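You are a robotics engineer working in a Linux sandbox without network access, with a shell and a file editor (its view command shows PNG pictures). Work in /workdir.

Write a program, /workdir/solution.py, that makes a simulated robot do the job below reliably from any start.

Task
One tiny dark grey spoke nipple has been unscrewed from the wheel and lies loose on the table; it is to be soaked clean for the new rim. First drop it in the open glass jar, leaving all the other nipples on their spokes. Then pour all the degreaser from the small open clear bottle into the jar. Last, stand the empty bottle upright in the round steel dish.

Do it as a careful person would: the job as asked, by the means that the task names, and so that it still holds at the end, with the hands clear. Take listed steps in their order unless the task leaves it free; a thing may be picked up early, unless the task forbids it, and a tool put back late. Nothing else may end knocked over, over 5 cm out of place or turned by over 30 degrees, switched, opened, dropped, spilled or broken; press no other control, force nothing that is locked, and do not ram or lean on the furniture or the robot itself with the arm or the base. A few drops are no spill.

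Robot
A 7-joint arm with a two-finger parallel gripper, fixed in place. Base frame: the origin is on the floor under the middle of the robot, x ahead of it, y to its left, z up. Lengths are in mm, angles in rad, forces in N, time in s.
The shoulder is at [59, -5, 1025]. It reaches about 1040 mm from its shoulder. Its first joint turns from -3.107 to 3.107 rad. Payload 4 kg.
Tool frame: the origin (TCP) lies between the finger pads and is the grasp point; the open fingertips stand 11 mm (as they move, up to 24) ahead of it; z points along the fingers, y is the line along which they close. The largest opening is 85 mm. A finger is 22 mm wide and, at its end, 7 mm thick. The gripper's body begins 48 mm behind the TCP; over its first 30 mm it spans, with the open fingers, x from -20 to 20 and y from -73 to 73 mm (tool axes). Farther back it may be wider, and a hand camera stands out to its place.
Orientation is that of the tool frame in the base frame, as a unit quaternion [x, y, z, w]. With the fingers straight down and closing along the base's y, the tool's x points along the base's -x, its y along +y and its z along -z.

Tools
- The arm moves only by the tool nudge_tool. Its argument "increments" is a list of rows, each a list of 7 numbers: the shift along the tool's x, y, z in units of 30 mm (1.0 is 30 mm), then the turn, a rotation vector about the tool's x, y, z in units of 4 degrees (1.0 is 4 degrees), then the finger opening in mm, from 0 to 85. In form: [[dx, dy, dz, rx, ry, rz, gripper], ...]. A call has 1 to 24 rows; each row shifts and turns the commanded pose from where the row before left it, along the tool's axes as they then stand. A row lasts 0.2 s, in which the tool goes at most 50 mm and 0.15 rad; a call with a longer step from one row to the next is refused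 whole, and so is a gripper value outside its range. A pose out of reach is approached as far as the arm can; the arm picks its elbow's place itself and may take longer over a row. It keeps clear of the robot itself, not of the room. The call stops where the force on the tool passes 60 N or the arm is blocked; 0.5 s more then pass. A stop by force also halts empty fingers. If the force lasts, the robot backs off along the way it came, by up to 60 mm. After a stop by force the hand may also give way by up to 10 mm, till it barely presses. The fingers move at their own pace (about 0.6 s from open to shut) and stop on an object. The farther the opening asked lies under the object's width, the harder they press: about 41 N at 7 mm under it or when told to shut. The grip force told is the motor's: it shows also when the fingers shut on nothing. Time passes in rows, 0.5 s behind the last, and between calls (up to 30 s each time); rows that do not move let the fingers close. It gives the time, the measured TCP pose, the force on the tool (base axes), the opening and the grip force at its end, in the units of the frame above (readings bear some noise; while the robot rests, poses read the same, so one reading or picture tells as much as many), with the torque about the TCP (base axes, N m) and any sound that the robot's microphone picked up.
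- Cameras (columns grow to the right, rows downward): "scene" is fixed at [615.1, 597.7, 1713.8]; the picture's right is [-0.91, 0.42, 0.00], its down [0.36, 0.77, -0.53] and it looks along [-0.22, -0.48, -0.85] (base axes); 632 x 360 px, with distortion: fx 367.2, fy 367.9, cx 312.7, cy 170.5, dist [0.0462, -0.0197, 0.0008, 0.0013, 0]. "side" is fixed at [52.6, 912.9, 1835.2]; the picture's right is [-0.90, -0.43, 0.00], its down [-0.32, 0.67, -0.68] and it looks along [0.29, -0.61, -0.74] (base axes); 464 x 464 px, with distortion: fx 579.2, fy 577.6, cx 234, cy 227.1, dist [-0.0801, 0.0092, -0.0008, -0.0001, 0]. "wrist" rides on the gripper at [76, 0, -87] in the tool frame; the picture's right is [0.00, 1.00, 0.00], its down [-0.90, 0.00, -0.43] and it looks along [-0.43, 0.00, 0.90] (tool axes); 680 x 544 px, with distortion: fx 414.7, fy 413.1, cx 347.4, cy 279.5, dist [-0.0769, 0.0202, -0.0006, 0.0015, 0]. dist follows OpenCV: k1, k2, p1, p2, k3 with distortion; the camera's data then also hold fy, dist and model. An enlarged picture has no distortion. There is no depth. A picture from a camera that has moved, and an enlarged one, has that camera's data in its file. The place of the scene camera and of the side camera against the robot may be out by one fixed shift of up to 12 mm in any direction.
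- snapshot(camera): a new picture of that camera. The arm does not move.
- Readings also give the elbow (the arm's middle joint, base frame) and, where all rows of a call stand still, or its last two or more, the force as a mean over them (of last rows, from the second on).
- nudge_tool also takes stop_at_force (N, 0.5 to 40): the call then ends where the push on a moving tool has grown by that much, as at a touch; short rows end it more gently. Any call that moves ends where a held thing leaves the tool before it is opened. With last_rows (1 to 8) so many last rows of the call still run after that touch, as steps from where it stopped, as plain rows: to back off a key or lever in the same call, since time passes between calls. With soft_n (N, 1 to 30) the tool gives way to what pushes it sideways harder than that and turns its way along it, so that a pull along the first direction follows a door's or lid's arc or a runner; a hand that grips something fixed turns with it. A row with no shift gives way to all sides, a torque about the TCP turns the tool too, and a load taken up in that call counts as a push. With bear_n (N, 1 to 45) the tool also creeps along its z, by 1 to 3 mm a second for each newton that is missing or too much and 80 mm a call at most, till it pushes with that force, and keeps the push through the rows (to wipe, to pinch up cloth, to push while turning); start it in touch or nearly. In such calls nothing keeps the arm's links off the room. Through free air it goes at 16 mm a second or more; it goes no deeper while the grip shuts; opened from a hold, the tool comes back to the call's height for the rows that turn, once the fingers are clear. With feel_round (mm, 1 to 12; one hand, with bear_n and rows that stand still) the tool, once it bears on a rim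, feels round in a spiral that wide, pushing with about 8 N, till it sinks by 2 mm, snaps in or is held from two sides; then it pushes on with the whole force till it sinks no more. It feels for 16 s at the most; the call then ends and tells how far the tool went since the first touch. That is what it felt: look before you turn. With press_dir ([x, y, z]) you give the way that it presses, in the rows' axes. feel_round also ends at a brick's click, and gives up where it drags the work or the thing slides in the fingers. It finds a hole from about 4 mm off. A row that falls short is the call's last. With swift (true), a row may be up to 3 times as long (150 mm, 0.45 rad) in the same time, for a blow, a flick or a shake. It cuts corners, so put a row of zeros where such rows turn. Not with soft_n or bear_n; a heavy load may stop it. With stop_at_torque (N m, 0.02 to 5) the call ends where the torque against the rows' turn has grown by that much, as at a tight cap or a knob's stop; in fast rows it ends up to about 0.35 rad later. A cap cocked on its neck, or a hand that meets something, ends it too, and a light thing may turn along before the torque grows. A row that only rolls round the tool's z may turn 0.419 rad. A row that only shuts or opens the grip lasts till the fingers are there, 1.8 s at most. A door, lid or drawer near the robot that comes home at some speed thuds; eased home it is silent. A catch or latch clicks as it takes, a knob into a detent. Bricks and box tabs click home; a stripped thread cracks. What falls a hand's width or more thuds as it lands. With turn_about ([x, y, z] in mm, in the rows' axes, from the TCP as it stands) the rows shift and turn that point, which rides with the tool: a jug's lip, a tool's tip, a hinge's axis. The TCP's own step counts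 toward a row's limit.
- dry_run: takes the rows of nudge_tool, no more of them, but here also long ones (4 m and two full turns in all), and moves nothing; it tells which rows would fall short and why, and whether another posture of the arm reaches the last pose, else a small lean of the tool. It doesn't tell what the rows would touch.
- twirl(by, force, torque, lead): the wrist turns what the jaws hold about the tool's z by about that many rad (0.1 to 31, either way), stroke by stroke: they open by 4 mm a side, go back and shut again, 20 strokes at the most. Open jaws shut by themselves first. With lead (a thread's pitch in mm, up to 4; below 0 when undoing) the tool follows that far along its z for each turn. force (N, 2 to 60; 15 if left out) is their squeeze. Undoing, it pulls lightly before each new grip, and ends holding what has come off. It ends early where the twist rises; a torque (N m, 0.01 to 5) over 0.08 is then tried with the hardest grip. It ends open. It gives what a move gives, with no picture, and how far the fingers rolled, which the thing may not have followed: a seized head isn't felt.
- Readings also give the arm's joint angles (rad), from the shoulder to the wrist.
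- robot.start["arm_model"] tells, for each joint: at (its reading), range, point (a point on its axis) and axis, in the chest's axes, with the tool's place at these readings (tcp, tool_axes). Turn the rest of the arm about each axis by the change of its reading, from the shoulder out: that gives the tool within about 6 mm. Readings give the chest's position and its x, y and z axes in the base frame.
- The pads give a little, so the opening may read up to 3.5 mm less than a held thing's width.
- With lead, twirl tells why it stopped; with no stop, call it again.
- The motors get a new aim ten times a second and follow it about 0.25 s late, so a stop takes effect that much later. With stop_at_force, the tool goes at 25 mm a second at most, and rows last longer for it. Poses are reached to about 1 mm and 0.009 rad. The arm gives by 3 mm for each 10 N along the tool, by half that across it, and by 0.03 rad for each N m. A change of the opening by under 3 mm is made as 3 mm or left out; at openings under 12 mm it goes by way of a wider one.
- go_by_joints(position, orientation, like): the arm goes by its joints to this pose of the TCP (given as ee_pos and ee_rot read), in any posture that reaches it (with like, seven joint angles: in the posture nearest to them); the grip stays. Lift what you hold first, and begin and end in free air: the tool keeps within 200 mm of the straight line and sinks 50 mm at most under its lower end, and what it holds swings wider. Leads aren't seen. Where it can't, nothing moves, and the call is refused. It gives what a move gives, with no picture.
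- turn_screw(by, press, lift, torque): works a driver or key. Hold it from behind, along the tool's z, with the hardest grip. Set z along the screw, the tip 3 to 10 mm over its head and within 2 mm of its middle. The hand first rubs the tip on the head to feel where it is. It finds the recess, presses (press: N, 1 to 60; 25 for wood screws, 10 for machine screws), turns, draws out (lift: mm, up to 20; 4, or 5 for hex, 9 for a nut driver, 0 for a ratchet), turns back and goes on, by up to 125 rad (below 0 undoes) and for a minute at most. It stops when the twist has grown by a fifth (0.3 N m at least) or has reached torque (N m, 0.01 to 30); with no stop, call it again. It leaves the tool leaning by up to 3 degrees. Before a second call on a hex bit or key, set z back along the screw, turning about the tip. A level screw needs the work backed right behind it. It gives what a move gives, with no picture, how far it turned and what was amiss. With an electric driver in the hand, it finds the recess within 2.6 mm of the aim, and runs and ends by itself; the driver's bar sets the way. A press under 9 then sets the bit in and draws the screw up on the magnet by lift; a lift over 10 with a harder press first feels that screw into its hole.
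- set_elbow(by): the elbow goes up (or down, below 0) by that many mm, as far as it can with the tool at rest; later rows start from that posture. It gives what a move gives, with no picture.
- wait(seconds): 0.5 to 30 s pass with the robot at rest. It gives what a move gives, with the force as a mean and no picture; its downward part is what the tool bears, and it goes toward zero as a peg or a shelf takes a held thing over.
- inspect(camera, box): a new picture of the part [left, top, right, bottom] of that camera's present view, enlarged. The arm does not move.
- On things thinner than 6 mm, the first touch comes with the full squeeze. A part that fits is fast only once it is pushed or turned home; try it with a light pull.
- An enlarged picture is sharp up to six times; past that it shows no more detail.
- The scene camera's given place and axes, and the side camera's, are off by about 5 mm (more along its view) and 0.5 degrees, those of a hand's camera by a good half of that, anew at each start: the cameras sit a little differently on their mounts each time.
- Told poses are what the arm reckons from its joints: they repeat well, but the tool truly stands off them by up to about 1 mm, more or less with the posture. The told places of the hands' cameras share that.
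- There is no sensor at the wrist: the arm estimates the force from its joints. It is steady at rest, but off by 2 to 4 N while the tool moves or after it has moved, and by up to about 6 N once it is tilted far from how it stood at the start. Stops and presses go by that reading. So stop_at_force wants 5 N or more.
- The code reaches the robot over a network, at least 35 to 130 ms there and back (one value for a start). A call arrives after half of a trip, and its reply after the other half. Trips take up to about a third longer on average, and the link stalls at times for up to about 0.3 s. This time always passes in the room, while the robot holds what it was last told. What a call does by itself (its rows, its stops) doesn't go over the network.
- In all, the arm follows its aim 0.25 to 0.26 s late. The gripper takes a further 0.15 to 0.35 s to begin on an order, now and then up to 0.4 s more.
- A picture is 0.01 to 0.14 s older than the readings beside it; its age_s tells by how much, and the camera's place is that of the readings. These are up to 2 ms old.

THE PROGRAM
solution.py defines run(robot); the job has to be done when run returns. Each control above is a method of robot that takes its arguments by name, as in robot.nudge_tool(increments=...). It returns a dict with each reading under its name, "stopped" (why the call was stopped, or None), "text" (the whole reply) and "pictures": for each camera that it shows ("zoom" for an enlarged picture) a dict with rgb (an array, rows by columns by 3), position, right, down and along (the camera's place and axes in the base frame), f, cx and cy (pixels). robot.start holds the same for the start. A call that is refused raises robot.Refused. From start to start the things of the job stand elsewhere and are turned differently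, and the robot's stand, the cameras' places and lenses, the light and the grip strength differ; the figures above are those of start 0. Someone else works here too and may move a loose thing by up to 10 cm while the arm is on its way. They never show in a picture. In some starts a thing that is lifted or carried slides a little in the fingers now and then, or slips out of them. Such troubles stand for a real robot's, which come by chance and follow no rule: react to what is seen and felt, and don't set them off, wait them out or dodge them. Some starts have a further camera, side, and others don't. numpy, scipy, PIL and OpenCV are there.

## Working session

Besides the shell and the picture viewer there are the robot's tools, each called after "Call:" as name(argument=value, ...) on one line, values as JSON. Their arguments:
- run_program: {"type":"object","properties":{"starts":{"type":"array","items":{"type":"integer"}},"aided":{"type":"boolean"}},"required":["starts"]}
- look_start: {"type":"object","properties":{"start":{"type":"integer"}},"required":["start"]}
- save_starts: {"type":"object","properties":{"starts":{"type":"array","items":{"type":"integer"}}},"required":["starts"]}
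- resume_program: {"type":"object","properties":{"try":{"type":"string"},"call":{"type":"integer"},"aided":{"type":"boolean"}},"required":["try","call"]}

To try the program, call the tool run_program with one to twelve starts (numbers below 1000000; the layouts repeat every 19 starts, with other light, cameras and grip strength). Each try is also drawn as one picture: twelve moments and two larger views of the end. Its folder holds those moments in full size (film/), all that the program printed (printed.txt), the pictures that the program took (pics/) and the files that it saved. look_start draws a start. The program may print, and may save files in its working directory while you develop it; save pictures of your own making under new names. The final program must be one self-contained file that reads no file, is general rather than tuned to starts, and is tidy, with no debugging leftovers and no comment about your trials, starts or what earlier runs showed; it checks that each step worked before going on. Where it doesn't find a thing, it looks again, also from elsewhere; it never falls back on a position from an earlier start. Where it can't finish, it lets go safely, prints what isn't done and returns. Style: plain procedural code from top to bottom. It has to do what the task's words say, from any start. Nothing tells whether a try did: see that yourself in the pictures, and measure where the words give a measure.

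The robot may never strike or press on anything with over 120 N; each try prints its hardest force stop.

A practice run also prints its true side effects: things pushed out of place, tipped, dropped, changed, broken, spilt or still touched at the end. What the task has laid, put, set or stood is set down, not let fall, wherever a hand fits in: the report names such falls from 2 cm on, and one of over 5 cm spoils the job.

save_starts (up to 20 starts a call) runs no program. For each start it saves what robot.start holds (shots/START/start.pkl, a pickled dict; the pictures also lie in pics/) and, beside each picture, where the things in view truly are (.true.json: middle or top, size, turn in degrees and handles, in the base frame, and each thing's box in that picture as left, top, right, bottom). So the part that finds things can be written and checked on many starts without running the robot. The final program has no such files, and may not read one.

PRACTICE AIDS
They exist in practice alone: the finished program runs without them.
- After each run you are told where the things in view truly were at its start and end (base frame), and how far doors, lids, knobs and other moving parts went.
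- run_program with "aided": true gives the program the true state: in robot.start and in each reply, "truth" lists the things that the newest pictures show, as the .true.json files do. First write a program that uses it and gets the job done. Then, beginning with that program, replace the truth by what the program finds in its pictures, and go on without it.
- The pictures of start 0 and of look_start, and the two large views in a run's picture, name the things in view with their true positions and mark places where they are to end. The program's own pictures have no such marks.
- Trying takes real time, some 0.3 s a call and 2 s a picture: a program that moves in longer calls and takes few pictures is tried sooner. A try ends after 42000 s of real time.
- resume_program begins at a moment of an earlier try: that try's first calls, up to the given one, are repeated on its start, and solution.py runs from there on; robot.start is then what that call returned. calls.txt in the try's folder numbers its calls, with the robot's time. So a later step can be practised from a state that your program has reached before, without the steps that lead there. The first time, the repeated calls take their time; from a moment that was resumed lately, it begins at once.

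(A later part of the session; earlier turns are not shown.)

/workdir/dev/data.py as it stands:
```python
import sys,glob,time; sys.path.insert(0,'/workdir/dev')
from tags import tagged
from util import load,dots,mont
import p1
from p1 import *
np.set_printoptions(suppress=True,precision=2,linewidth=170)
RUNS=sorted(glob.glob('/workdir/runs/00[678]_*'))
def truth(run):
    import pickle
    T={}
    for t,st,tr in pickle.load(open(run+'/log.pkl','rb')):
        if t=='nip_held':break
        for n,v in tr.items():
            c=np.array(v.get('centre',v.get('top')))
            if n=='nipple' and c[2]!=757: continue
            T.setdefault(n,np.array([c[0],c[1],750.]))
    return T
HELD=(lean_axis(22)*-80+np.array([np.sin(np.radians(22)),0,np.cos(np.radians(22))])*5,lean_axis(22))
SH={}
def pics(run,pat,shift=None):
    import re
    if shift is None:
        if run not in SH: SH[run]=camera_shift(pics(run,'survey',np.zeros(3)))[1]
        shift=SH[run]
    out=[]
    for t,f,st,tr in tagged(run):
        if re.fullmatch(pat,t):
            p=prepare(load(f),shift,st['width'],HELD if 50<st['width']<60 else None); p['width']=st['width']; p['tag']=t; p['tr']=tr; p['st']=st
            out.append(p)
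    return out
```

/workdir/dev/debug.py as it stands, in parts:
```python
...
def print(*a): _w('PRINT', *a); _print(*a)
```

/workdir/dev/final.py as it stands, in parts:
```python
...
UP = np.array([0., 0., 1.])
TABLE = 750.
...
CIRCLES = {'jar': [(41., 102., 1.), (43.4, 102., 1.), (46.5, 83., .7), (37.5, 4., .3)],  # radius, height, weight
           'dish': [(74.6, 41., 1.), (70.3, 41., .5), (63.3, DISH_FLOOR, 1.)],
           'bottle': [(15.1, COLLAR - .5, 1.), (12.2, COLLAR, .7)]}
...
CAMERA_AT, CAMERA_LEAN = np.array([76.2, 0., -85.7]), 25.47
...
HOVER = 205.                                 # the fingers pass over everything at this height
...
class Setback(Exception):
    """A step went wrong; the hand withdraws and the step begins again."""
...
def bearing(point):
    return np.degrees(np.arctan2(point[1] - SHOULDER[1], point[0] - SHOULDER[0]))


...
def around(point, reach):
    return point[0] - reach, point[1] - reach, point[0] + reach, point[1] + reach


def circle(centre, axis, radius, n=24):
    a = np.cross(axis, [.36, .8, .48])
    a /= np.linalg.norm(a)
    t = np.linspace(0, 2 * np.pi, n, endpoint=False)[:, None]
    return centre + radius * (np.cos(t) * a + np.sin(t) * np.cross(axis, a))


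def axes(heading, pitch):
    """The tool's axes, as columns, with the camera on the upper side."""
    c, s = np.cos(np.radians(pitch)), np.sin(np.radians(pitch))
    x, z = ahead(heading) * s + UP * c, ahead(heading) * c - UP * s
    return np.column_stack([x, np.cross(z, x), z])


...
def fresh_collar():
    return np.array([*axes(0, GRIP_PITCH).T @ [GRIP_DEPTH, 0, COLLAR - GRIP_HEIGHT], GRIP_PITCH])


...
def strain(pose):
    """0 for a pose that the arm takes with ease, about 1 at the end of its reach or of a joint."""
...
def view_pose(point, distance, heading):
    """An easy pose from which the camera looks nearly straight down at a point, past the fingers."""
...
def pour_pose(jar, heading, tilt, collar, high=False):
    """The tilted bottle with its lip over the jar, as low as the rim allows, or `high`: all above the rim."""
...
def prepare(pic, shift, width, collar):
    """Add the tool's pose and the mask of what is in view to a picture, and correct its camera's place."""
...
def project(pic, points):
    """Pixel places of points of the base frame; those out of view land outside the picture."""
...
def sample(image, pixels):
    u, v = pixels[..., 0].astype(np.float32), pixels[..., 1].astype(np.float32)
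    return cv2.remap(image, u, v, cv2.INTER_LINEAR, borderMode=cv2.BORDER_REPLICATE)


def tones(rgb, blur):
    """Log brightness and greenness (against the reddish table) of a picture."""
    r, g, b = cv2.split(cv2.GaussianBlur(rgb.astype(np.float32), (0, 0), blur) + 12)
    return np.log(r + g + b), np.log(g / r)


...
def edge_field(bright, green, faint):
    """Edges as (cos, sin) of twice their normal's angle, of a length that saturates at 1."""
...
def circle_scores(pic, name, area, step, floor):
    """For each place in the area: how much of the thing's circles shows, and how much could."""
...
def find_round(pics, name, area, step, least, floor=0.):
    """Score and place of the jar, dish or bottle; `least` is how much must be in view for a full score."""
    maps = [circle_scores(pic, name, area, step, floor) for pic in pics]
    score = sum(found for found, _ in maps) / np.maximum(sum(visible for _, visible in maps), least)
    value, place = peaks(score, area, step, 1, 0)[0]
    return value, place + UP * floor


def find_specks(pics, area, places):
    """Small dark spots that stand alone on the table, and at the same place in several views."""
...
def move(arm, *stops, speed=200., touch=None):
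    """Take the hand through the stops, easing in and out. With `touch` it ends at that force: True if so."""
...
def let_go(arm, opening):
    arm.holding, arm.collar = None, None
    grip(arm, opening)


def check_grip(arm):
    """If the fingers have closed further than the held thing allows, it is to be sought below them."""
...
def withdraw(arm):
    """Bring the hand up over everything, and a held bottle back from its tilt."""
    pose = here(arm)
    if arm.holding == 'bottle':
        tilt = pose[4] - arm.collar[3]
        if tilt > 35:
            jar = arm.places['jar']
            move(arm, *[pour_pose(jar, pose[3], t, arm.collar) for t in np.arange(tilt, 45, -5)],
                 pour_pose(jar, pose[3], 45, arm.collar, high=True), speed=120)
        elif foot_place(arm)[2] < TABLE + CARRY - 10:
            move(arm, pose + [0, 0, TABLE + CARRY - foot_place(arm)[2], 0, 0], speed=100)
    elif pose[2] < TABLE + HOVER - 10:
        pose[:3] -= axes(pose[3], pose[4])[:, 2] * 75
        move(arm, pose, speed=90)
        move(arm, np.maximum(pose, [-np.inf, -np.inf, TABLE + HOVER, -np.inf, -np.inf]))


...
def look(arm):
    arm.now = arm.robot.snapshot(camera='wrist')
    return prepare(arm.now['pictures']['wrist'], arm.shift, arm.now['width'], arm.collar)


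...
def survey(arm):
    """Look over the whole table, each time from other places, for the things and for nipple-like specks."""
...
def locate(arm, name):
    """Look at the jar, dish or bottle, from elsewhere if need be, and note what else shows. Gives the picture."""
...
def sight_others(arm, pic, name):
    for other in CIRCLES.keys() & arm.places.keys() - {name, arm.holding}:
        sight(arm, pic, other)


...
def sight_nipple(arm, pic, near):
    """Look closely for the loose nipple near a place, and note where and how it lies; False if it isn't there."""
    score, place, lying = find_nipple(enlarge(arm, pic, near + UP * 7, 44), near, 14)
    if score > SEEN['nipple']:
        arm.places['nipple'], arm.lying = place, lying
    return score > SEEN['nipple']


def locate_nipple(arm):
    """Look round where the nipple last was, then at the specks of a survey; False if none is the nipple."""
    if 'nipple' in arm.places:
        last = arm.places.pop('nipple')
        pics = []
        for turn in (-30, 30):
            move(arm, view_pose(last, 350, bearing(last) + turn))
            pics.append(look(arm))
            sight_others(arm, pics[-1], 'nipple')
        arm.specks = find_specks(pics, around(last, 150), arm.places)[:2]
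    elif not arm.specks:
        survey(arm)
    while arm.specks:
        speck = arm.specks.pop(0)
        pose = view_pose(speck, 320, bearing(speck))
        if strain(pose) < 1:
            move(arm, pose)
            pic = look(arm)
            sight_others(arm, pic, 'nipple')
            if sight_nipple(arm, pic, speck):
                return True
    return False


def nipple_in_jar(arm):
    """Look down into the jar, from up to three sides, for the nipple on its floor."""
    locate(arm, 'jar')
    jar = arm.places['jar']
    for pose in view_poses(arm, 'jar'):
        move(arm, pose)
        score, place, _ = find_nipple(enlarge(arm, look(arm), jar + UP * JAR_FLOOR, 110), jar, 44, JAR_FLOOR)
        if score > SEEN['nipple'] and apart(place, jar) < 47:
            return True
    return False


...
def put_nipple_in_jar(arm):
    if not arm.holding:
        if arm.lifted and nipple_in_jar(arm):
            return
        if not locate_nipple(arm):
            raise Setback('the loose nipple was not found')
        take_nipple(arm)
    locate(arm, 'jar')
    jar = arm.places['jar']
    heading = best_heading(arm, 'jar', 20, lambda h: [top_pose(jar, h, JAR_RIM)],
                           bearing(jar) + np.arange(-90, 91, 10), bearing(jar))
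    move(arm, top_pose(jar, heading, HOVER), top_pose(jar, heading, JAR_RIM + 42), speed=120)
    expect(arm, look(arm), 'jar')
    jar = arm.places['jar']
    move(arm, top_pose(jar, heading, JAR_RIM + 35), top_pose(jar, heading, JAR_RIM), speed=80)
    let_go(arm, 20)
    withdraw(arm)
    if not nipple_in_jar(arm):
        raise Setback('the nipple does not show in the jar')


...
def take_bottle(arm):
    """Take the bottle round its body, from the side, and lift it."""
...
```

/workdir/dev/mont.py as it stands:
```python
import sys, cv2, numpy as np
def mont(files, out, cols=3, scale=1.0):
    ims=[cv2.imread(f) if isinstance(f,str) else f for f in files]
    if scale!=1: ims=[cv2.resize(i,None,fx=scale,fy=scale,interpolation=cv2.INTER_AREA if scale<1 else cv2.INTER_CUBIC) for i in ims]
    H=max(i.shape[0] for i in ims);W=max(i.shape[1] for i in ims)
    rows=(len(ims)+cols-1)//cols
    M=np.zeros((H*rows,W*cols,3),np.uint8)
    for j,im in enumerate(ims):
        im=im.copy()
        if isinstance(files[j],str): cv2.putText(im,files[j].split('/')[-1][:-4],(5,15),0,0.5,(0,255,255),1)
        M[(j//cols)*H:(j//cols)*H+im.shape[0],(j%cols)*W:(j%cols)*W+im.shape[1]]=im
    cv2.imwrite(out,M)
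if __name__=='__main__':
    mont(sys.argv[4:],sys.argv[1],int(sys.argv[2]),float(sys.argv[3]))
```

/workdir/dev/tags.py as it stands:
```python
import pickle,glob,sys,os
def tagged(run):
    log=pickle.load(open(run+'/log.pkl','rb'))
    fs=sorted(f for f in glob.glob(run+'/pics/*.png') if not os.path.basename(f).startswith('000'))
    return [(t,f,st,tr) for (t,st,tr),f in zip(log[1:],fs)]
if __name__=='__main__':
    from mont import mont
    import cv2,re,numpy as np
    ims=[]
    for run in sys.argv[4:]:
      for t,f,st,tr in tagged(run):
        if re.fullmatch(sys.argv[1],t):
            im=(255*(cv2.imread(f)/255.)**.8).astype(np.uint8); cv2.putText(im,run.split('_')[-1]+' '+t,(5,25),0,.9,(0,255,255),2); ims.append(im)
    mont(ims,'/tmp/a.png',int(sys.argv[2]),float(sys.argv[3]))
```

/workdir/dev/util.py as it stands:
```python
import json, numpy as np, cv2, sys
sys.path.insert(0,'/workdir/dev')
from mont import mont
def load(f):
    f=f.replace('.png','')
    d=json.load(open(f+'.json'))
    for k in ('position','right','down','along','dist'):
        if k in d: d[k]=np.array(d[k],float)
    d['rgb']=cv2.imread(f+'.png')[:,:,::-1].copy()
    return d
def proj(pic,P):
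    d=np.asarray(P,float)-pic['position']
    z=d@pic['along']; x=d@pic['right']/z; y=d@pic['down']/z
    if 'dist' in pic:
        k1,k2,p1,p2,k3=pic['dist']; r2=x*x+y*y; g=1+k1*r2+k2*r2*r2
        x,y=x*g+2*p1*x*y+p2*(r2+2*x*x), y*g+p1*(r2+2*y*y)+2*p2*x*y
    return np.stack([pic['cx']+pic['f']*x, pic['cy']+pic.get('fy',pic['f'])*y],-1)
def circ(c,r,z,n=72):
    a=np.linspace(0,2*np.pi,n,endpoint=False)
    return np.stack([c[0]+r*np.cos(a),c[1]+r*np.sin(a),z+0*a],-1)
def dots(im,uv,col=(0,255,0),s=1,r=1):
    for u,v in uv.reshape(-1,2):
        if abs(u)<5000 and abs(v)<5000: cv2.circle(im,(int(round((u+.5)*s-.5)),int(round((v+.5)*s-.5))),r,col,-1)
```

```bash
    arm.holding, arm.collar = 'bottle', collar
    for up, speed in ((15, 40), (CARRY, 100)):
        move(arm, side_pose(arm.home, heading, 0, up), speed=speed)
        watch_bottle(arm)
        renew_poor_grip(arm)


def renew_poor_grip(arm):
    """A bottle that has slid far in the fingers is stood back at its place, to be taken anew."""
    slide = arm.collar - fresh_collar()
    if np.linalg.norm(slide[:3]) > 20 or abs(slide[3]) > 14:
        set_down(arm, arm.home)
        raise Setback('the bottle slid in the fingers')


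def set_down(arm, place):
    """Stand the held bottle on the table or the dish's floor, let go and draw back."""
    def over(up):
        return pose_with(bottle_frame(arm.collar)[0], place + UP * up, heading, max(arm.collar[3], 5))

    heading = here(arm)[3]
    if apart(foot_place(arm), place) > 40:
        heading = side_heading(arm, place, bearing(place) + 50)
        move(arm, over(CARRY), speed=150)
        raise_elbow(arm)
        watch_bottle(arm)
    move(arm, over(min(45, foot_place(arm)[2] - place[2] + 5)), speed=100)
    watch_bottle(arm)
    move(arm, over(min(38, foot_place(arm)[2] - place[2])), over(-8), speed=14, touch=7)
    watch_bottle(arm)
    foot = foot_place(arm)
    if abs(foot[2] - place[2]) > 5 or abs(here(arm)[4] - arm.collar[3]) > 7:
        raise Setback('the bottle did not come to stand as it should')
    arm.places['bottle'] = np.array([foot[0], foot[1], place[2]])
    let_go(arm, 85)
    withdraw(arm)


def pour_degreaser(arm):
    """Tip the bottle forward over the jar, slowly and watching the rim, until it has run empty."""
    def pose(tilt, high=False):
        jar = arm.places['jar']
        return pour_pose(jar, bearing(jar) + 90 + swing * (tilt - 75), tilt, arm.collar, high)

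    if not arm.holding:
        locate(arm, 'jar')
        take_bottle(arm)
    locate(arm, 'jar')
    renew_poor_grip(arm)
    ease = {}
    for swing in (0, .2, .4, .6):
        ease[swing] = max(strain(pose(tilt)) for tilt in (45, 70, 90, 110, 135)) + .3 * swing
    swing = min(ease, key=ease.get)
    move(arm, pose(45, high=True), speed=100)
    raise_elbow(arm)
    expect(arm, watch_bottle(arm), 'jar')
    move(arm, pose(45, high=True), pose(45), speed=80)
    pic = watch_bottle(arm)
    expect(arm, pic, 'jar')
    if arm.full_tint is None:
        arm.full_tint = bottle_tint(pic, arm.collar)
    for tilt in range(60, 136, 15):
        move(arm, pose(tilt - 10), pose(tilt - 5), pose(tilt), speed=28)
        if tilt < 120:
            pic = watch_bottle(arm)
            if find_round([pic], 'jar', around(arm.places['jar'], 6), 1., .15)[0] < .42:
                raise Setback('the jar is not under the lip')
    arm.now = arm.robot.wait(seconds=4)
    move(arm, *[pose(tilt) for tilt in range(130, 44, -5)], speed=150)
    emptied = bottle_tint(watch_bottle(arm), arm.collar) < arm.full_tint - .012
    arm.pours += 1
    if not emptied and arm.pours < 2:
        raise Setback('the bottle does not look emptier')
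    if not emptied:
        print('The bottle was upended over the jar twice, but its tint does not confirm that it is empty.')


def stand_bottle_in_dish(arm):
    if not arm.holding:
        locate(arm, 'bottle')
        if in_dish(arm, arm.places['bottle']):
            return
        take_bottle(arm)
    locate(arm, 'dish')
    set_down(arm, arm.places['dish'] + UP * DISH_FLOOR)
    locate(arm, 'bottle')
    if not in_dish(arm, arm.places['bottle']):
        raise Setback('the bottle does not stand in the dish')


def give_up(arm):
    """Put back what the hand holds, and bring the hand clear."""
    withdraw(arm)
    if arm.holding == 'bottle':
        set_down(arm, arm.home)
    elif arm.holding == 'nipple':
        place, heading = arm.places['nipple'], bearing(arm.places['nipple'])
        move(arm, top_pose(place, heading, HOVER), top_pose(place, heading, 60), speed=120)
        move(arm, top_pose(place, heading, FINGERTIP + 4), speed=20, touch=7)
        let_go(arm, 24)
        withdraw(arm)


def persist(arm, step, attempts):
    """Try a step until it works, each time from free air; False if it never does."""
    for _ in range(attempts):
        try:
            withdraw(arm)
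            step(arm)
            return True
        except (Setback, arm.robot.Refused) as trouble:
            print(f"{step.__name__.replace('_', ' ')}: {trouble}")
    return False


def run(robot):
    arm = SimpleNamespace(robot=robot, now=robot.start, heading=0., opening=85, holding=None, collar=None,
                          shift=np.zeros(3), calibrated=False, surveys=0, places={}, specks=[],
                          lying=None, lifted=False, home=None, full_tint=None, pours=0)
    steps = [(survey, 'look over the table'),
             (find_things, 'find the jar, the bottle and the dish'),
             (put_nipple_in_jar, 'drop the loose nipple in the jar'),
             (pour_degreaser, 'pour the degreaser into the jar'),
             (stand_bottle_in_dish, 'stand the bottle in the dish')]
    for number, (step, _) in enumerate(steps):
        if not persist(arm, step, ATTEMPTS):
            persist(arm, give_up, 2)
            print('Not done:', '; '.join(words for _, words in steps[number:]))
            return
    print('Done: the nipple soaks in the jar and the empty bottle stands in the dish.')
E
python3 - <<'E'
s=open('/workdir/dev/final.py').read()
s=s.replace("""            arm.places.setdefault('nipple', speck) if False else None\n""","")
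open('/workdir/dev/final.py','w').write(s)
E
cat > debug.py <<'E'

# ================= dev only
import pickle as _pk, functools as _ft
def _w(*a):
    with open('dbg.txt', 'a') as f: f.write(' '.join(str(x) for x in a) + '\n')
def _r(x):
    if isinstance(x, (tuple, list)): return '(' + ','.join(_r(v) for v in x) + ')'
    if isinstance(x, np.ndarray): return '[' + ','.join('%g' % round(float(v), 1) for v in x) + ']'
    if isinstance(x, (float, np.floating)): return '%.3g' % x
    return str(x)
_LOG = []
def _wrap(name, after):
    f = globals()[name]
    @_ft.wraps(f)
    def g(*a, **k):
        try: r = f(*a, **k)
        except Setback as e:
            if name == 'move': after(a, k, 'SETBACK %s' % e)
            raise
        after(a, k, r); return r
    globals()[name] = g
def _mv(a, k, r):
    n = a[0].now; _w('mv', _r(np.array(a[-1])), 'e%.1f' % np.linalg.norm(here(a[0])[:3] - a[-1][:3]), 't%.0f' % n['time_s'], 'q', _r(np.array(n['joint angles'])), 'w', n['width'], r if r else '', _r(np.array(n['ft_force'])) if k.get('touch') else '')
def _pic(kind):
    def f(a, k, r):
        _LOG.append(dict(kind=kind, shift=a[0].shift, width=a[0].now['width'], collar=a[0].collar, places=dict(a[0].places))); _w(' pic', len(_LOG), kind); _pk.dump(_LOG, open('log2.pkl', 'wb'))
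    return f
_wrap('move', _mv); _wrap('look', _pic('look')); _wrap('enlarge', _pic('zoom'))
_wrap('grip', lambda a, k, r: _w('grip', a[1], a[0].now['width']))
_wrap('find_round', lambda a, k, r: _w('  round', a[1], _r(r)))
for _n in ('find_nipple', 'fit_collar', 'camera_shift', 'find_specks', 'bottle_tint', 'best_heading'):
    _wrap(_n, lambda a, k, r, n=_n: _w('  ' + n, _r(r)))
_print = print
def print(*a): _w('PRINT', *a); _print(*a)
E
cat final.py debug.py > ../solution.py; python3 -m pyflakes final.py 2>&1 | head; python3 - <<'E'
import sys; sys.path.insert(0,'/workdir/dev')
from final import *
np.set_printoptions(suppress=True,precision=1,linewidth=160)
c=fresh_collar(); print(c, bottle_frame(c))
jar=np.array([550,50,750.])
for t in (45,60,75,90,105,120,135):
    p=pour_pose(jar,95,t,c); f,a=bottle_frame(c); R=axes(p[3],p[4]); print(t,p,p[:3]+R@(f+a*158)-jar,round(strain(p),2))
print(pour_pose(jar,95,45,c,True))
for p in ([400,100,750],[550,50,852],[700,200,852],[680,-310,890],[420,640,791]): print(view_pose(np.array(p,float),260,bearing(p)))
E
```

```text
python3.13: No module named pyflakes
[ 67.2   0.  -21.8  22. ] (array([-63. ,   0. ,  30.9]), array([ 0.9,  0. , -0.4]))
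45 [557.5 -35.9 888.5  95.   67. ] [  1.8 -20.4 197.1] 0
60 [558.4 -46.3 882.4  95.   82. ] [  1.6 -17.9 172.1] 0
75 [558.8 -51.  888.1  95.   97. ] [  1.3 -15.  156. ] 0
90 [558.7 -49.6 897.   95.  112. ] [  1. -12. 142.] 0
105 [557.8 -39.3 905.7  95.  127. ] [  0.5  -5.9 128.1] 0
120 [556.4 -23.4 921.7  95.  142. ] [  0.   -0.  123.4] 0
135 [554.7  -4.  937.2  95.  157. ] [ -0.4   4.5 121.5] 0
[557.5 -35.9 946.5  95.   67. ]
[418.  105.3 911.2  16.4  96. ]
[ 546.2   49.6 1014.3    5.8   88. ]
[ 653.8  185.6 1006.9   17.4   72. ]
[ 627.2 -283.6 1041.2  -26.6   68. ]
[396.3 597.8 945.9  60.6  72. ]
```

```bash
cd /workdir/dev && python3 - <<'E'
s=open('final.py').read()
a=s.index('def locate_nipple'); b=s.index('def nipple_in_jar')
s=s[:a]+'''def visit_specks(arm):
    """Look closely at one speck after the other; True at the one that is the loose nipple."""
    while arm.specks:
        speck = arm.specks.pop(0)
        pose = view_pose(speck, 330, bearing(speck))
        if strain(pose) < 1:
            move(arm, pose)
            pic = look(arm)
            sight_others(arm, pic, 'nipple')
            if sight_nipple(arm, pic, speck):
                return True
    return False


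def locate_nipple(arm):
    """Seek the loose nipple round where it last was, then all over the table; False if it is nowhere."""
    if 'nipple' in arm.places:
        last, pics = arm.places.pop('nipple'), []
        for turn in (-30, 30):
            move(arm, view_pose(last, 350, bearing(last) + turn))
            pics.append(look(arm))
            sight_others(arm, pics[-1], 'nipple')
        arm.specks = find_specks(pics, around(last, 150), arm.places)[:2]
    if visit_specks(arm):
        return True
    survey(arm)
    return visit_specks(arm)


'''+s[b:]
s=s.replace('''        if not locate_nipple(arm):
            raise Setback('the loose nipple was not found')
''','''        if not locate_nipple(arm):
            if arm.dropped:
                print("The nipple does not show in the jar, but it was let go in its mouth and is not on the table.")
                return
            raise Setback('the loose nipple was not found')
''')
s=s.replace('''    let_go(arm, 20)
''','''    let_go(arm, 20)
    arm.dropped = True
''')
s=s.replace("lifted=False, ","lifted=False, dropped=False, ")
s=s.replace('''            jar = arm.places['jar']
            move(arm, *[pour_pose(jar, pose[3], t, arm.collar) for t in np.arange(tilt, 45, -5)],
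                 pour_pose(jar, pose[3], 45, arm.collar, high=True), speed=120)
''','''            below = pose[:3] - pour_pose(np.zeros(3), pose[3], tilt, arm.collar)[:3]
            move(arm, *[pour_pose(below, pose[3], t, arm.collar) for t in np.arange(tilt, 45, -5)],
                 pour_pose(np.r_[below[:2], TABLE], pose[3], 45, arm.collar, high=True), speed=120)
''')
s=s.replace('''    if not arm.holding:
        locate(arm, 'jar')
        take_bottle(arm)
''','''    if not arm.holding:
        locate(arm, 'dish')
        locate(arm, 'jar')
        take_bottle(arm)
''')
s=s.replace("move(arm, np.maximum(pose, [-np.inf, -np.inf, TABLE + HOVER, -np.inf, -np.inf]))","pose[2] = max(pose[2], TABLE + HOVER)\n        move(arm, pose)")
open('final.py','w').write(s)
E
cat final.py debug.py > ../solution.py
```

```text
(no output)
```

Call:
run_program(starts=[7])

```text
start 7: the program crashed; ended at 9 s after 4 calls; force stops 0; side effects: none; picture: runs/009_start7/film.png
truly, at the start (base frame, mm): spoke nipple middle [433.0, 283.0, 757.0], turned -57.0 degrees; glass jar middle [537.0, 134.0, 801.0], turned -9.0 degrees; bottle of degreaser middle [561.0, -8.0, 829.0], turned 113.0 degrees; nipple dish top [427.0, 535.0, 764.0], turned 172.0 degrees; steel parts dish middle [427.0, 535.0, 771.0], turned 172.0 degrees
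truly, at the end (base frame, mm): spoke nipple middle [433.0, 283.0, 757.0], turned -57.0 degrees; glass jar middle [537.0, 134.0, 801.0], turned -9.0 degrees; bottle of degreaser middle [561.0, -8.0, 829.0], turned 113.0 degrees; nipple dish top [427.0, 535.0, 764.0], turned 172.0 degrees; steel parts dish middle [427.0, 535.0, 771.0], turned 172.0 degrees; spoke nipple middle [711.0, 359.0, 863.0], turned 43.0 degrees; spoke nipple middle [721.0, 392.0, 853.0], turned 23.0 degrees; spoke nipple middle [712.0, 290.0, 875.0], turned 37.0 degrees; spoke nipple middle [724.0, 256.0, 878.0], turned 32.0 degrees; spoke 2 anticlockwise of the valve hole middle [777.0, 333.0, 862.0], turned to -0.0 degrees (shut 0.0, open 25.0); spoke 4 anticlockwise of the valve hole middle [778.0, 318.0, 867.0], turned to -0.0 degrees (shut 0.0, open 25.0); spoke nipple middle [744.0, 226.0, 878.0], turned 32.0 degrees
truly, parts that move: spoke 2 anticlockwise of the valve hole turns from 0 (shut) to 25 (open) degrees: -0 at the start, -0 to -0 on the way, -0 at the end; spoke 4 anticlockwise of the valve hole turns from 0 (shut) to 25 (open) degrees: -0 at the start, -0 to -0 on the way, -0 at the end; spoke 3 anticlockwise of the valve hole turns from 0 (shut) to 25 (open) degrees: -0 at the start, -0 to -0 on the way, -0 at the end
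Traceback (most recent call last):
  File "solution.py", line 918, in run
    if not persist(arm, step, ATTEMPTS):
           ~~~~~~~^^^^^^^^^^^^^^^^^^^^^
  File "solution.py", line 901, in persist
    step(arm)
    ~~~~^^^^^
  File "solution.py", line 572, in survey
    calibrate(arm)
    ~~~~~~~~~^^^^^
  File "solution.py", line 549, in calibrate
    score, shift = camera_shift(look(arm))
                                ~~~~^^^^^
  File "solution.py", line 938, in g
    try: r = f(*a, **k)
             ~^^^^^^^^^
  File "solution.py", line 535, in look
    return prepare(arm.now['pictures']['wrist'], arm.shift, arm.now['width'], arm.collar)
                                                            ~~~~~~~^^^^^^^^^
KeyError: 'width'
```

```bash
cd /workdir/dev && python3 - <<'E'
s=open('final.py').read()
s=s.replace("""    arm.now = arm.robot.snapshot(camera='wrist')
    return prepare(arm.now['pictures']['wrist'], arm.shift""","""    reply = arm.robot.snapshot(camera='wrist')
    return prepare(reply['pictures']['wrist'], arm.shift""")
s=s.replace("""    pic = look(arm)
    check_grip(arm)
""","""    pic = look(arm)
""")
open('final.py','w').write(s)
E
cat final.py debug.py > ../solution.py
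```

```text
(no output)
```

Call:
run_program(starts=[7])

```text
start 7: the program ran to its end; ended at 160 s after 111 calls; force stops 0; side effects: none; picture: runs/010_start7/film.png
truly, at the start (base frame, mm): spoke nipple middle [433.0, 283.0, 757.0], turned -57.0 degrees; glass jar middle [537.0, 134.0, 801.0], turned -9.0 degrees; bottle of degreaser middle [561.0, -8.0, 829.0], turned 113.0 degrees; nipple dish top [427.0, 535.0, 764.0], turned 172.0 degrees; steel parts dish middle [427.0, 535.0, 771.0], turned 172.0 degrees
truly, at the end (base frame, mm): spoke nipple middle [537.0, 134.0, 761.0], turned -85.0 degrees; glass jar middle [537.0, 134.0, 801.0], turned -9.0 degrees; bottle of degreaser middle [562.0, -11.0, 829.0], turned 148.0 degrees; nipple dish top [427.0, 535.0, 764.0], turned 172.0 degrees; flat screwdriver middle [781.0, -208.0, 760.0], turned -14.0 degrees; spoke nipple middle [768.0, 200.0, 875.0], turned 35.0 degrees; spoke nipple middle [797.0, 181.0, 870.0], turned 22.0 degrees; spoke nipple middle [744.0, 226.0, 878.0], turned 32.0 degrees; axle nut middle [790.0, -285.0, 754.0], turned -90.0 degrees; spanner middle [685.0, -350.0, 754.0], turned -78.0 degrees; spoke nipple middle [724.0, 256.0, 878.0], turned 32.0 degrees; spoke nipple middle [712.0, 290.0, 875.0], turned 37.0 degrees; spoke 7 anticlockwise of the valve hole middle [814.0, 242.0, 842.0], turned to 0.0 degrees (shut 0.0, open 25.0); spoke 8 anticlockwise of the valve hole middle [818.0, 250.0, 868.0], turned to 0.0 degrees (shut 0.0, open 25.0); spoke 6 anticlockwise of the valve hole middle [805.0, 259.0, 867.0], turned to -0.0 degrees (shut 0.0, open 25.0); spoke 9 anticlockwise of the valve hole middle [828.0, 235.0, 836.0], turned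 to 0.0 degrees (shut 0.0, open 25.0)
truly, parts that move: spoke 2 anticlockwise of the valve hole turns from 0 (shut) to 25 (open) degrees: -0 at the start, -0 to -0 on the way, -0 at the end; spoke 4 anticlockwise of the valve hole turns from 0 (shut) to 25 (open) degrees: -0 at the start, -0 to -0 on the way, -0 at the end; spoke 3 anticlockwise of the valve hole turns from 0 (shut) to 25 (open) degrees: -0 at the start, -0 to -0 on the way, -0 at the end; spoke 5 anticlockwise of the valve hole turns from 0 (shut) to 25 (open) degrees: 0 at the start, 0 to 0 on the way, 0 at the end; spoke 6 anticlockwise of the valve hole turns from 0 (shut) to 25 (open) degrees: -0 at the start, -0 to -0 on the way, -0 at the end; spoke 8 anticlockwise of the valve hole turns from 0 (shut) to 25 (open) degrees: 0 at the start, 0 to 0 on the way, 0 at the end; spoke 1 anticlockwise of the valve hole turns from 0 (shut) to 25 (open) degrees: -0 at the start, -0 to -0 on the way, -0 at the end; spoke 7 anticlockwise of the valve hole turns from 0 (shut) to 25 (open) degrees: 0 at the start, 0 to 0 on the way, 0 at the end
pour degreaser: the jar is not where it was
pour degreaser: the jar is not where it was
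pour degreaser: the jar is not where it was
pour degreaser: the jar is not where it was
pour degreaser: the jar is not where it was
pour degreaser: the jar is not where it was
pour degreaser: the jar is not where it was
Not done: pour the degreaser into the jar; stand the bottle in the dish
```

```bash
cd /workdir && cut -c1-150 runs/010_start7/dbg.txt | head -128; cat > dev/show.py <<'E'
import sys,glob,os,cv2,numpy as np
sys.path.insert(0,'/workdir/dev')
from mont import mont
def files(run): return sorted(f for f in glob.glob(run+'/pics/*.png') if not os.path.basename(f).startswith('000'))
if __name__=='__main__':
    ims=[]
    for a in sys.argv[3:]:
        run,ns=a.split(':'); run=glob.glob('/workdir/runs/'+run)[0]; fs=files(run)
        for n in ns.split(','):
            n=int(n); im=(255*(cv2.imread(fs[n-1 if n>0 else n])/255.)**.8).astype(np.uint8); cv2.putText(im,run.split('_')[-1]+' %d'%n,(5,25),0,.9,(0,255,255),2); ims.append(im)
    mont(ims,'/tmp/a.png',int(sys.argv[1]),float(sys.argv[2]))
E
```

```text
mv [429.4,472.8,1085,52,79] e0.8 t8 q [1.1,0.6,0.4,1,-0.3,1.4,0.2] w 85.2  
 pic 1 look
  camera_shift (0.747,[0.4,-0.5,-2.8])
 pic 2 look
mv [524.3,313.1,1085,34,79] e0.5 t11 q [0.9,0.5,0.6,1.2,-0.3,1.4,0.2] w 85.2  
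 pic 3 look
mv [578.4,110.2,1085,12,79] e1.3 t13 q [0.6,0.4,0.7,1.3,-0.3,1.3,0.2] w 85.2  
 pic 4 look
mv [581.9,-92,1085,-10,79] e0.9 t15 q [0.3,0.4,0.8,1.3,-0.4,1.3,0.3] w 85.2  
 pic 5 look
mv [534.9,-296.8,1085,-32,79] e0.7 t18 q [-0.1,0.5,0.9,1.2,-0.5,1.4,0.3] w 85.2  
 pic 6 look
  round jar (0.624,[535,133.8,750])
  round dish (0.653,[426.2,532.5,750])
  round bottle (0.769,[560,-8.8,750])
  find_specks ([433,282,750],[780,124,750],[667,-272,750],[346,-255,750])
mv [444.9,291,979.7,37.1,88] e4.2 t26 q [1,0.5,0.5,1.5,-0.2,1.2,0.2] w 85.2  
 pic 7 look
  round jar (0.6,[534,145.8,750])
  round dish (0.491,[426.2,532.5,750])
  round bottle (0.108,[492,115.2,750])
 pic 8 zoom
  find_nipple (0.562,[431.8,281.4,750],None)
  best_heading 37.1
mv [431.8,281.4,955,37.1,90] e0.7 t28 q [1,0.5,0.5,1.6,-0.2,1.1,0.2] w 24.8  
 pic 9 look
 pic 10 zoom
  find_nipple (0.543,[431.8,281.6,750],None)
mv [431.8,282.2,810,37.1,90] e1.1 t32 q [0.9,0.7,0.4,1.8,-0.4,0.8,0.3] w 24.8  
 pic 11 look
 pic 12 zoom
  find_nipple (0.551,[432.4,281.6,750],None)
mv [432,282.5,778,37.1,90] e0.2 t35 q [0.9,0.7,0.3,1.8,-0.4,0.7,0.3] w 24.8  [0.1,-1.5,0.1]
 pic 13 look
 pic 14 zoom
  find_nipple (0.504,[432.4,281.8,750],None)
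grip 0 5.6
mv [432,282.7,800,37.1,90] e1.2 t38 q [0.9,0.7,0.4,1.8,-0.3,0.7,0.3] w 5.6  
mv [433,282.5,955,37.1,90] e0.5 t40 q [0.9,0.5,0.5,1.6,-0.2,1.1,0.2] w 5.6  
mv [522.7,142.3,985.4,17.1,88] e0.3 t43 q [0.7,0.5,0.6,1.5,-0.3,1.2,0.3] w 5.6  
 pic 15 look
  round jar (0.753,[536,132.8,750])
  round dish (0.0273,[301.2,407.5,750])
  round bottle (0.884,[561,-9.8,750])
  best_heading 15.6
mv [536,132.8,895,15.6,90] e0.9 t45 q [0.6,0.6,0.6,1.6,-0.4,1,0.3] w 5.6  
 pic 16 look
  round jar (0.683,[536,133.8,750])
mv [536,133.8,853,15.6,90] e0.5 t46 q [0.6,0.7,0.5,1.6,-0.4,0.9,0.3] w 5.6  
grip 20 20.0
mv [535.7,133.4,928.6,15.3,89.9] e0.5 t50 q [0.6,0.6,0.6,1.5,-0.3,1.1,0.3] w 20.0  
mv [535.7,133.4,955,15.3,89.9] e0.3 t51 q [0.6,0.6,0.6,1.5,-0.3,1.2,0.3] w 20.0  
mv [524.6,130.6,985.4,15.7,88] e0.8 t52 q [0.7,0.5,0.6,1.5,-0.3,1.2,0.2] w 20.0  
 pic 17 look
  round jar (0.757,[536,132.8,750])
  round dish (0.0278,[301.2,414.5,750])
  round bottle (0.867,[560,-8.8,750])
mv [524.6,129.6,985.4,15.6,88] e0.7 t53 q [0.7,0.5,0.6,1.5,-0.3,1.2,0.3] w 20.0  
 pic 18 look
 pic 19 zoom
  find_nipple (0.553,[535.6,132.6,750],None)
mv [398.7,492.4,974.9,55.5,72] e2.1 t58 q [1.2,0.5,0.3,1.4,-0.2,0.9,0.2] w 20.0  
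 pic 20 look
  round dish (0.63,[426.2,533.5,750])
  round jar (0.00263,[538,245.8,750])
  round bottle (0,[435,-133.8,750])
mv [524.6,129.6,985.4,15.6,88] e1.4 t61 q [0.7,0.5,0.6,1.5,-0.3,1.2,0.3] w 20.0  
 pic 21 look
  round jar (0.76,[536,132.8,750])
  round dish (0.0317,[301.2,410.5,750])
  round bottle (0.872,[560,-9.8,750])
mv [534.4,-9.3,1030.7,-1.1,92] e0.5 t63 q [0.4,0.5,0.7,1.4,-0.3,1.4,0.3] w 84.8  
 pic 22 look
  round bottle (0.852,[560,-7.8,750])
  round jar (0.671,[540,125.8,750])
  round dish (0.00262,[407.2,424.5,750])
  best_heading 69.1
mv [533.3,-77.8,970,69.1,22] e0.8 t69 q [-0.9,0.8,-0.3,1.6,-0.9,1.4,2.4] w 84.8  
 pic 23 look
  round bottle (0.874,[560,-8.8,750])
mv [533.3,-78.8,848,69.1,22] e0.4 t72 q [-0.8,1,0,1.6,-1.1,1.4,2.7] w 84.8  
 pic 24 look
  round bottle (0.74,[561,-6.8,750])
mv [559.2,-11.4,820,69.1,22] e0.7 t74 q [-0.7,1.1,-0.1,1.7,-1.2,1.3,2.7] w 84.8  
 pic 25 look
  fit_collar (0.919,[67.8,-0.4,-22.5,21.4])
grip 45 54.0
mv [559.2,-11.4,835,69.1,22] e0.4 t78 q [-0.6,1,-0,1.7,-1.2,1.3,2.7] w 54.0  
 pic 26 look
  fit_collar (0.912,[67.5,0,-18.9,22.9])
mv [559.2,-11.4,945,69.1,22] e0.6 t80 q [-0.7,0.8,-0.1,1.7,-1.1,1.4,2.5] w 54.0  
 pic 27 look
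  fit_collar (0.91,[67.5,-0,-19.1,23])
mv [657.3,-20.5,1037.4,74.7,51] e1.4 t83 q [-0.3,0.7,0.1,1.1,-0.7,1.5,1.8] w 54.0  
 pic 28 look
  fit_collar (0.869,[67.6,0,-20.2,22.1])
  round jar (0.667,[536,132.8,750])
  round dish (0.329,[427.2,527.5,750])
mv [559.4,48.7,947.9,105.6,67.1] e1.7 t87 q [-0.1,0.6,0.1,1.4,-0.4,1.3,2.1] w 54.0  
 pic 29 look
  fit_collar (0.802,[67.2,-0.2,-19,23.3])
  round jar (0.104,[617,231.8,750])
PRINT pour degreaser: the jar is not where it was
mv [559.7,46.8,950.3,105.3,68.3] e0.5 t90 q [-0.1,0.6,0.1,1.4,-0.4,1.3,2.1] w 54.0  
mv [655.6,-10.4,1037.5,75.6,51.3] e0.5 t93 q [-0.3,0.7,0.1,1.1,-0.7,1.5,1.8] w 54.0  
 pic 30 look
  fit_collar (0.875,[67.5,0.1,-19.2,23])
  round jar (0.671,[542,125.8,750])
  round dish (0.382,[428.2,528.5,750])
mv [564.1,40.3,949.7,104.6,68] e0.6 t97 q [-0.1,0.6,0.1,1.4,-0.4,1.3,2.1] w 54.0  
 pic 31 look
  fit_collar (0.817,[67.3,0,-19,23.2])
  round jar (0.102,[459,155.8,750])
PRINT pour degreaser: the jar is not where it was
mv [564.3,40.4,950.2,104.4,68.2] e0.2 t99 q [-0.1,0.6,0.1,1.3,-0.4,1.4,2.1] w 54.0  
mv [659.2,-19.8,1037.5,74.6,51.2] e0.4 t102 q [-0.3,0.7,0.1,1.1,-0.7,1.5,1.8] w 54.0  
 pic 32 look
  fit_collar (0.867,[67.5,0.1,-19.8,22.5])
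  round jar (0.668,[536,132.8,750])
  round dish (0.307,[426.2,527.5,750])
mv [559.4,48.3,948.8,105.6,67.5] e1.1 t106 q [-0.1,0.6,0.1,1.4,-0.4,1.3,2.1] w 54.0  
 pic 33 look
  fit_collar (0.814,[67.3,0.2,-19.3,23])
  round jar (0.101,[458,36.8,750])
PRINT pour degreaser: the jar is not where it was
mv [559.9,48.6,949.8,105,68] e0.5 t108 q [-0.1,0.6,0.1,1.4,-0.4,1.3,2.1] w 54.0  
mv [655.6,-11.4,1037.4,75.6,51] e0.4 t111 q [-0.3,0.7,0.1,1.1,-0.7,1.5,1.8] w 54.0  
 pic 34 look
```

```bash
cd /workdir && python3 dev/show.py 3 .7 '010*:7,22,28,29,30,31'
```

```text
(no output)
```

View /tmp/a.png

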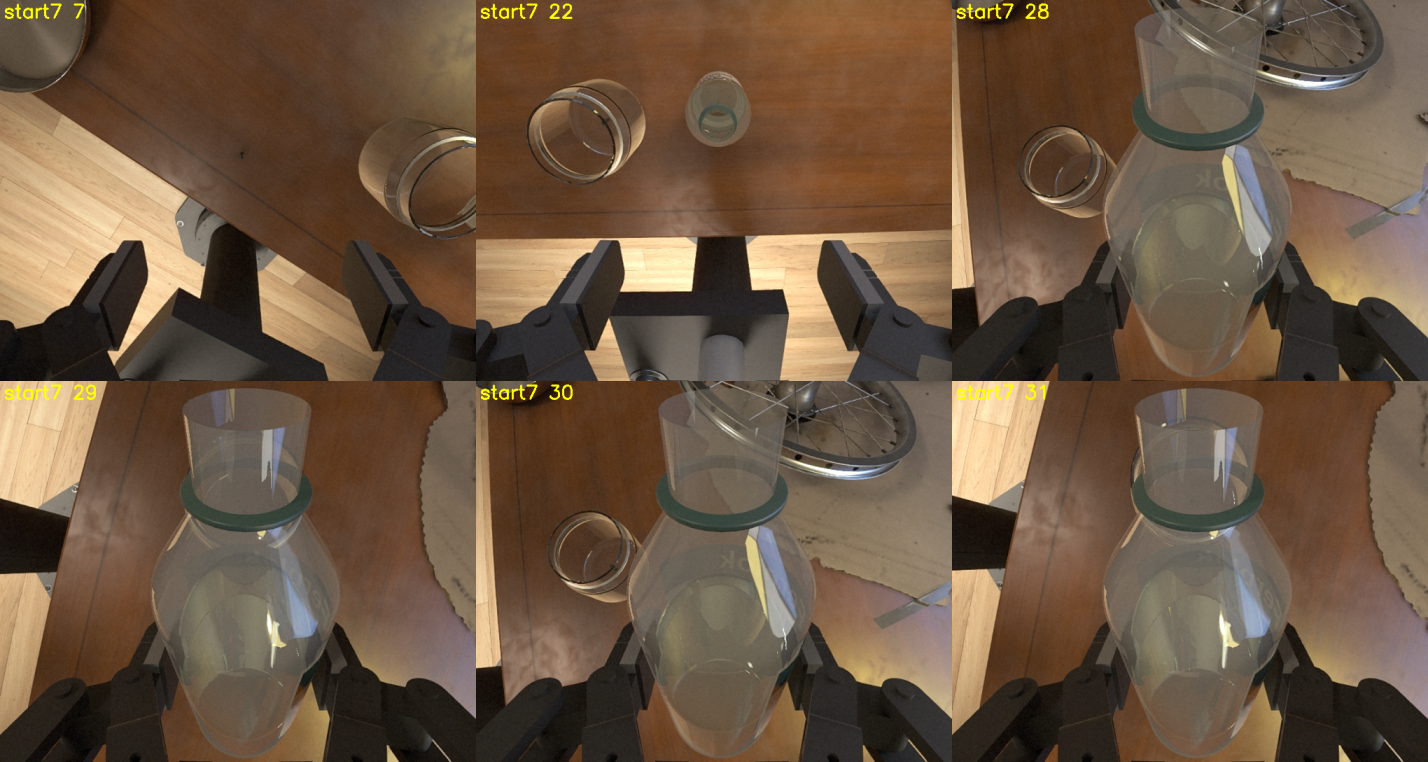

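```bash
cd /workdir/dev && cat > d2.py <<'E'
import sys,glob,pickle,time; sys.path.insert(0,'/workdir/dev')
import final as F
from final import *
from util import load,dots,mont
from show import files
np.set_printoptions(suppress=True,precision=2,linewidth=170)
def pic(run,n):
    run=glob.glob('/workdir/runs/'+run)[0]; L=pickle.load(open(run+'/log2.pkl','rb'))[n-1]
    p=prepare(load(files(run)[n-1]),L['shift'],L['width'],L['collar']); p['L']=L; return p
def big(p,pts,s=4,pad=25):
    px=project(p,np.vstack(pts)); im=cv2.resize((255*(p['rgb']/255)**.7).astype(np.uint8)[:,:,::-1].copy(),None,fx=s,fy=s,interpolation=cv2.INTER_CUBIC)
    for q,c in zip(pts,[(0,255,0),(255,0,0),(0,0,255),(255,255,0),(0,255,255),(255,0,255)]*3): dots(im,project(p,q),c,s,1)
    a=np.maximum(px.min(0)-pad,0).astype(int)*s; b=(px.max(0)+pad).astype(int)*s
    return im[a[1]:b[1],a[0]:b[0]]
E
cat > t16.py <<'E'
from d2 import *
jar=np.array([537,134,750.]); ims=[]
for n in (22,28):
    p=pic('010*',n); ims.append(cv2.resize(big(p,[circle(jar+UP*h,UP,r,48) for r,h,w in CIRCLES['jar']]+[circle(jar+UP*h,UP,50,48) for h in (3,)],5,10),(800,800)))
mont(ims,'/tmp/a.png',2,1)
p0=pic('010*',29)
for gh in (70,75,80):
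    F.GRIP_HEIGHT=gh; c=fresh_collar(); o=[]
    for t,hi,side in ((45,1,0),(45,1,50),(45,1,80),(45,0,0),(60,0,0),(75,0,0),(90,0,0),(105,0,0)):
        q=pour_pose(jar,90,t,c,hi); R=axes(q[3],q[4]); cc,s=np.cos(np.radians(CAMERA_LEAN)),np.sin(np.radians(CAMERA_LEAN))
        p=dict(p0,position=q[:3]+R[:,1]*side+R@CAMERA_AT,right=R[:,1],along=R@[-s,0,cc],down=R@[-cc,0,-s]); p=prepare(p,np.zeros(3),55,c)
        o.append(circle_scores(p,'jar',around(jar,1),1,0)[1].mean())
    print(gh,np.round(o,2))
E
python3 t16.py
```

```text
70 [0.   0.4  0.66 0.26 0.28 0.21 0.15 0.17]
75 [0.   0.43 0.68 0.43 0.36 0.25 0.2  0.21]
80 [0.02 0.45 0.7  0.6  0.42 0.3  0.24 0.25]
```

View /tmp/a.png

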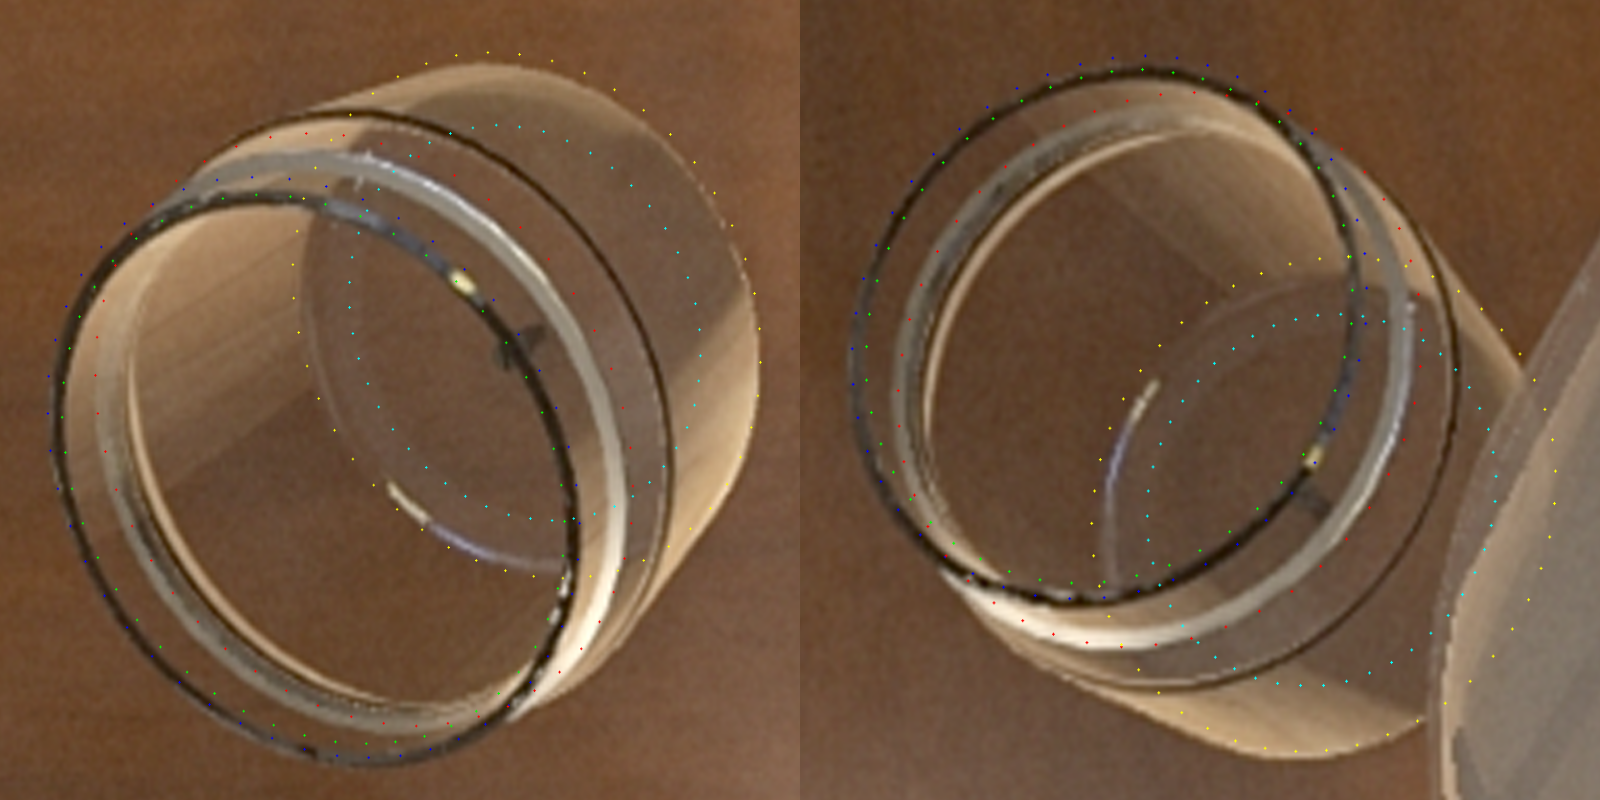

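```bash
cd /workdir/dev && cat > t17.py <<'E'
import data, d2
from d2 import *
t=np.linspace(0,2*np.pi,90,endpoint=False)
Rr=np.arange(30,54,.5); H=np.arange(-4,110,1.)
acc=np.zeros((len(H),len(Rr))); cnt=np.zeros_like(acc); accv=acc.copy()
P=[]
for run in data.RUNS:
    T=data.truth(run)
    for p in data.pics(run,'survey|over_bottle|over_jar|nip_high'): P.append((p,T['jar']))
for p,jar in P:
    if circle_scores(p,'jar',around(jar,1),1,0)[1].mean()<.8: continue
    old=F.CIRCLES['jar']; F.CIRCLES['jar']=old[:2]; s,j=find_round([p],'jar',around(jar,4),.5,.5); F.CIRCLES['jar']=old
    br,gr=tones(p['rgb'],.8); f=np.dstack(edge_field(br,gr,.02))
    for i,h in enumerate(H):
        pts=j+np.stack([np.outer(Rr,np.cos(t)),np.outer(Rr,np.sin(t)),np.full((len(Rr),len(t)),h)],-1)
        px=project(p,pts); d=np.roll(px,-1,1)-np.roll(px,1,1); a=2*np.arctan2(d[...,1],-d[...,0]); v=sample(f,px); m=sample(p['free'],px)
        acc[i]+=((v[...,0]*np.cos(a)+v[...,1]*np.sin(a))*m).sum(1); cnt[i]+=m.sum(1); accv[i]+=((sample(br,px)-sample(cv2.GaussianBlur(br,(0,0),4),px))*m).sum(1)
acc/=cnt; accv/=cnt
from scipy import ndimage
for i,j in zip(*np.where((acc==ndimage.maximum_filter(acc,3))&(acc>.25))): print('r',Rr[j],'h',H[i],round(acc[i,j],2),round(accv[i,j],3))
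a=cv2.applyColorMap(np.uint8(np.clip(acc[::-1]/.8,0,1)*255),cv2.COLORMAP_JET); b=cv2.applyColorMap(np.uint8(np.clip(accv[::-1]/.4+.5,0,1)*255),cv2.COLORMAP_JET)
cv2.imwrite('/tmp/a.png',cv2.resize(np.hstack([a,b]),None,fx=6,fy=6,interpolation=cv2.INTER_NEAREST))
E
python3 t17.py
```

```text
r 49.0 h 1.0 0.4 0.023
r 50.5 h 8.0 0.31 0.005
r 39.5 h 36.0 0.26 -0.007
r 42.5 h 39.0 0.27 -0.006
r 50.0 h 69.0 0.65 -0.037
r 49.0 h 73.0 0.68 -0.036
r 42.0 h 83.0 0.7 0.007
r 46.5 h 85.0 0.79 0.014
r 44.0 h 89.0 0.79 0.062
r 40.5 h 91.0 0.64 0.038
r 46.5 h 92.0 0.72 0.024
r 46.0 h 94.0 0.72 0.014
r 42.5 h 99.0 0.75 -0.078
r 41.0 h 102.0 0.82 -0.01
r 43.5 h 102.0 0.82 -0.03
```

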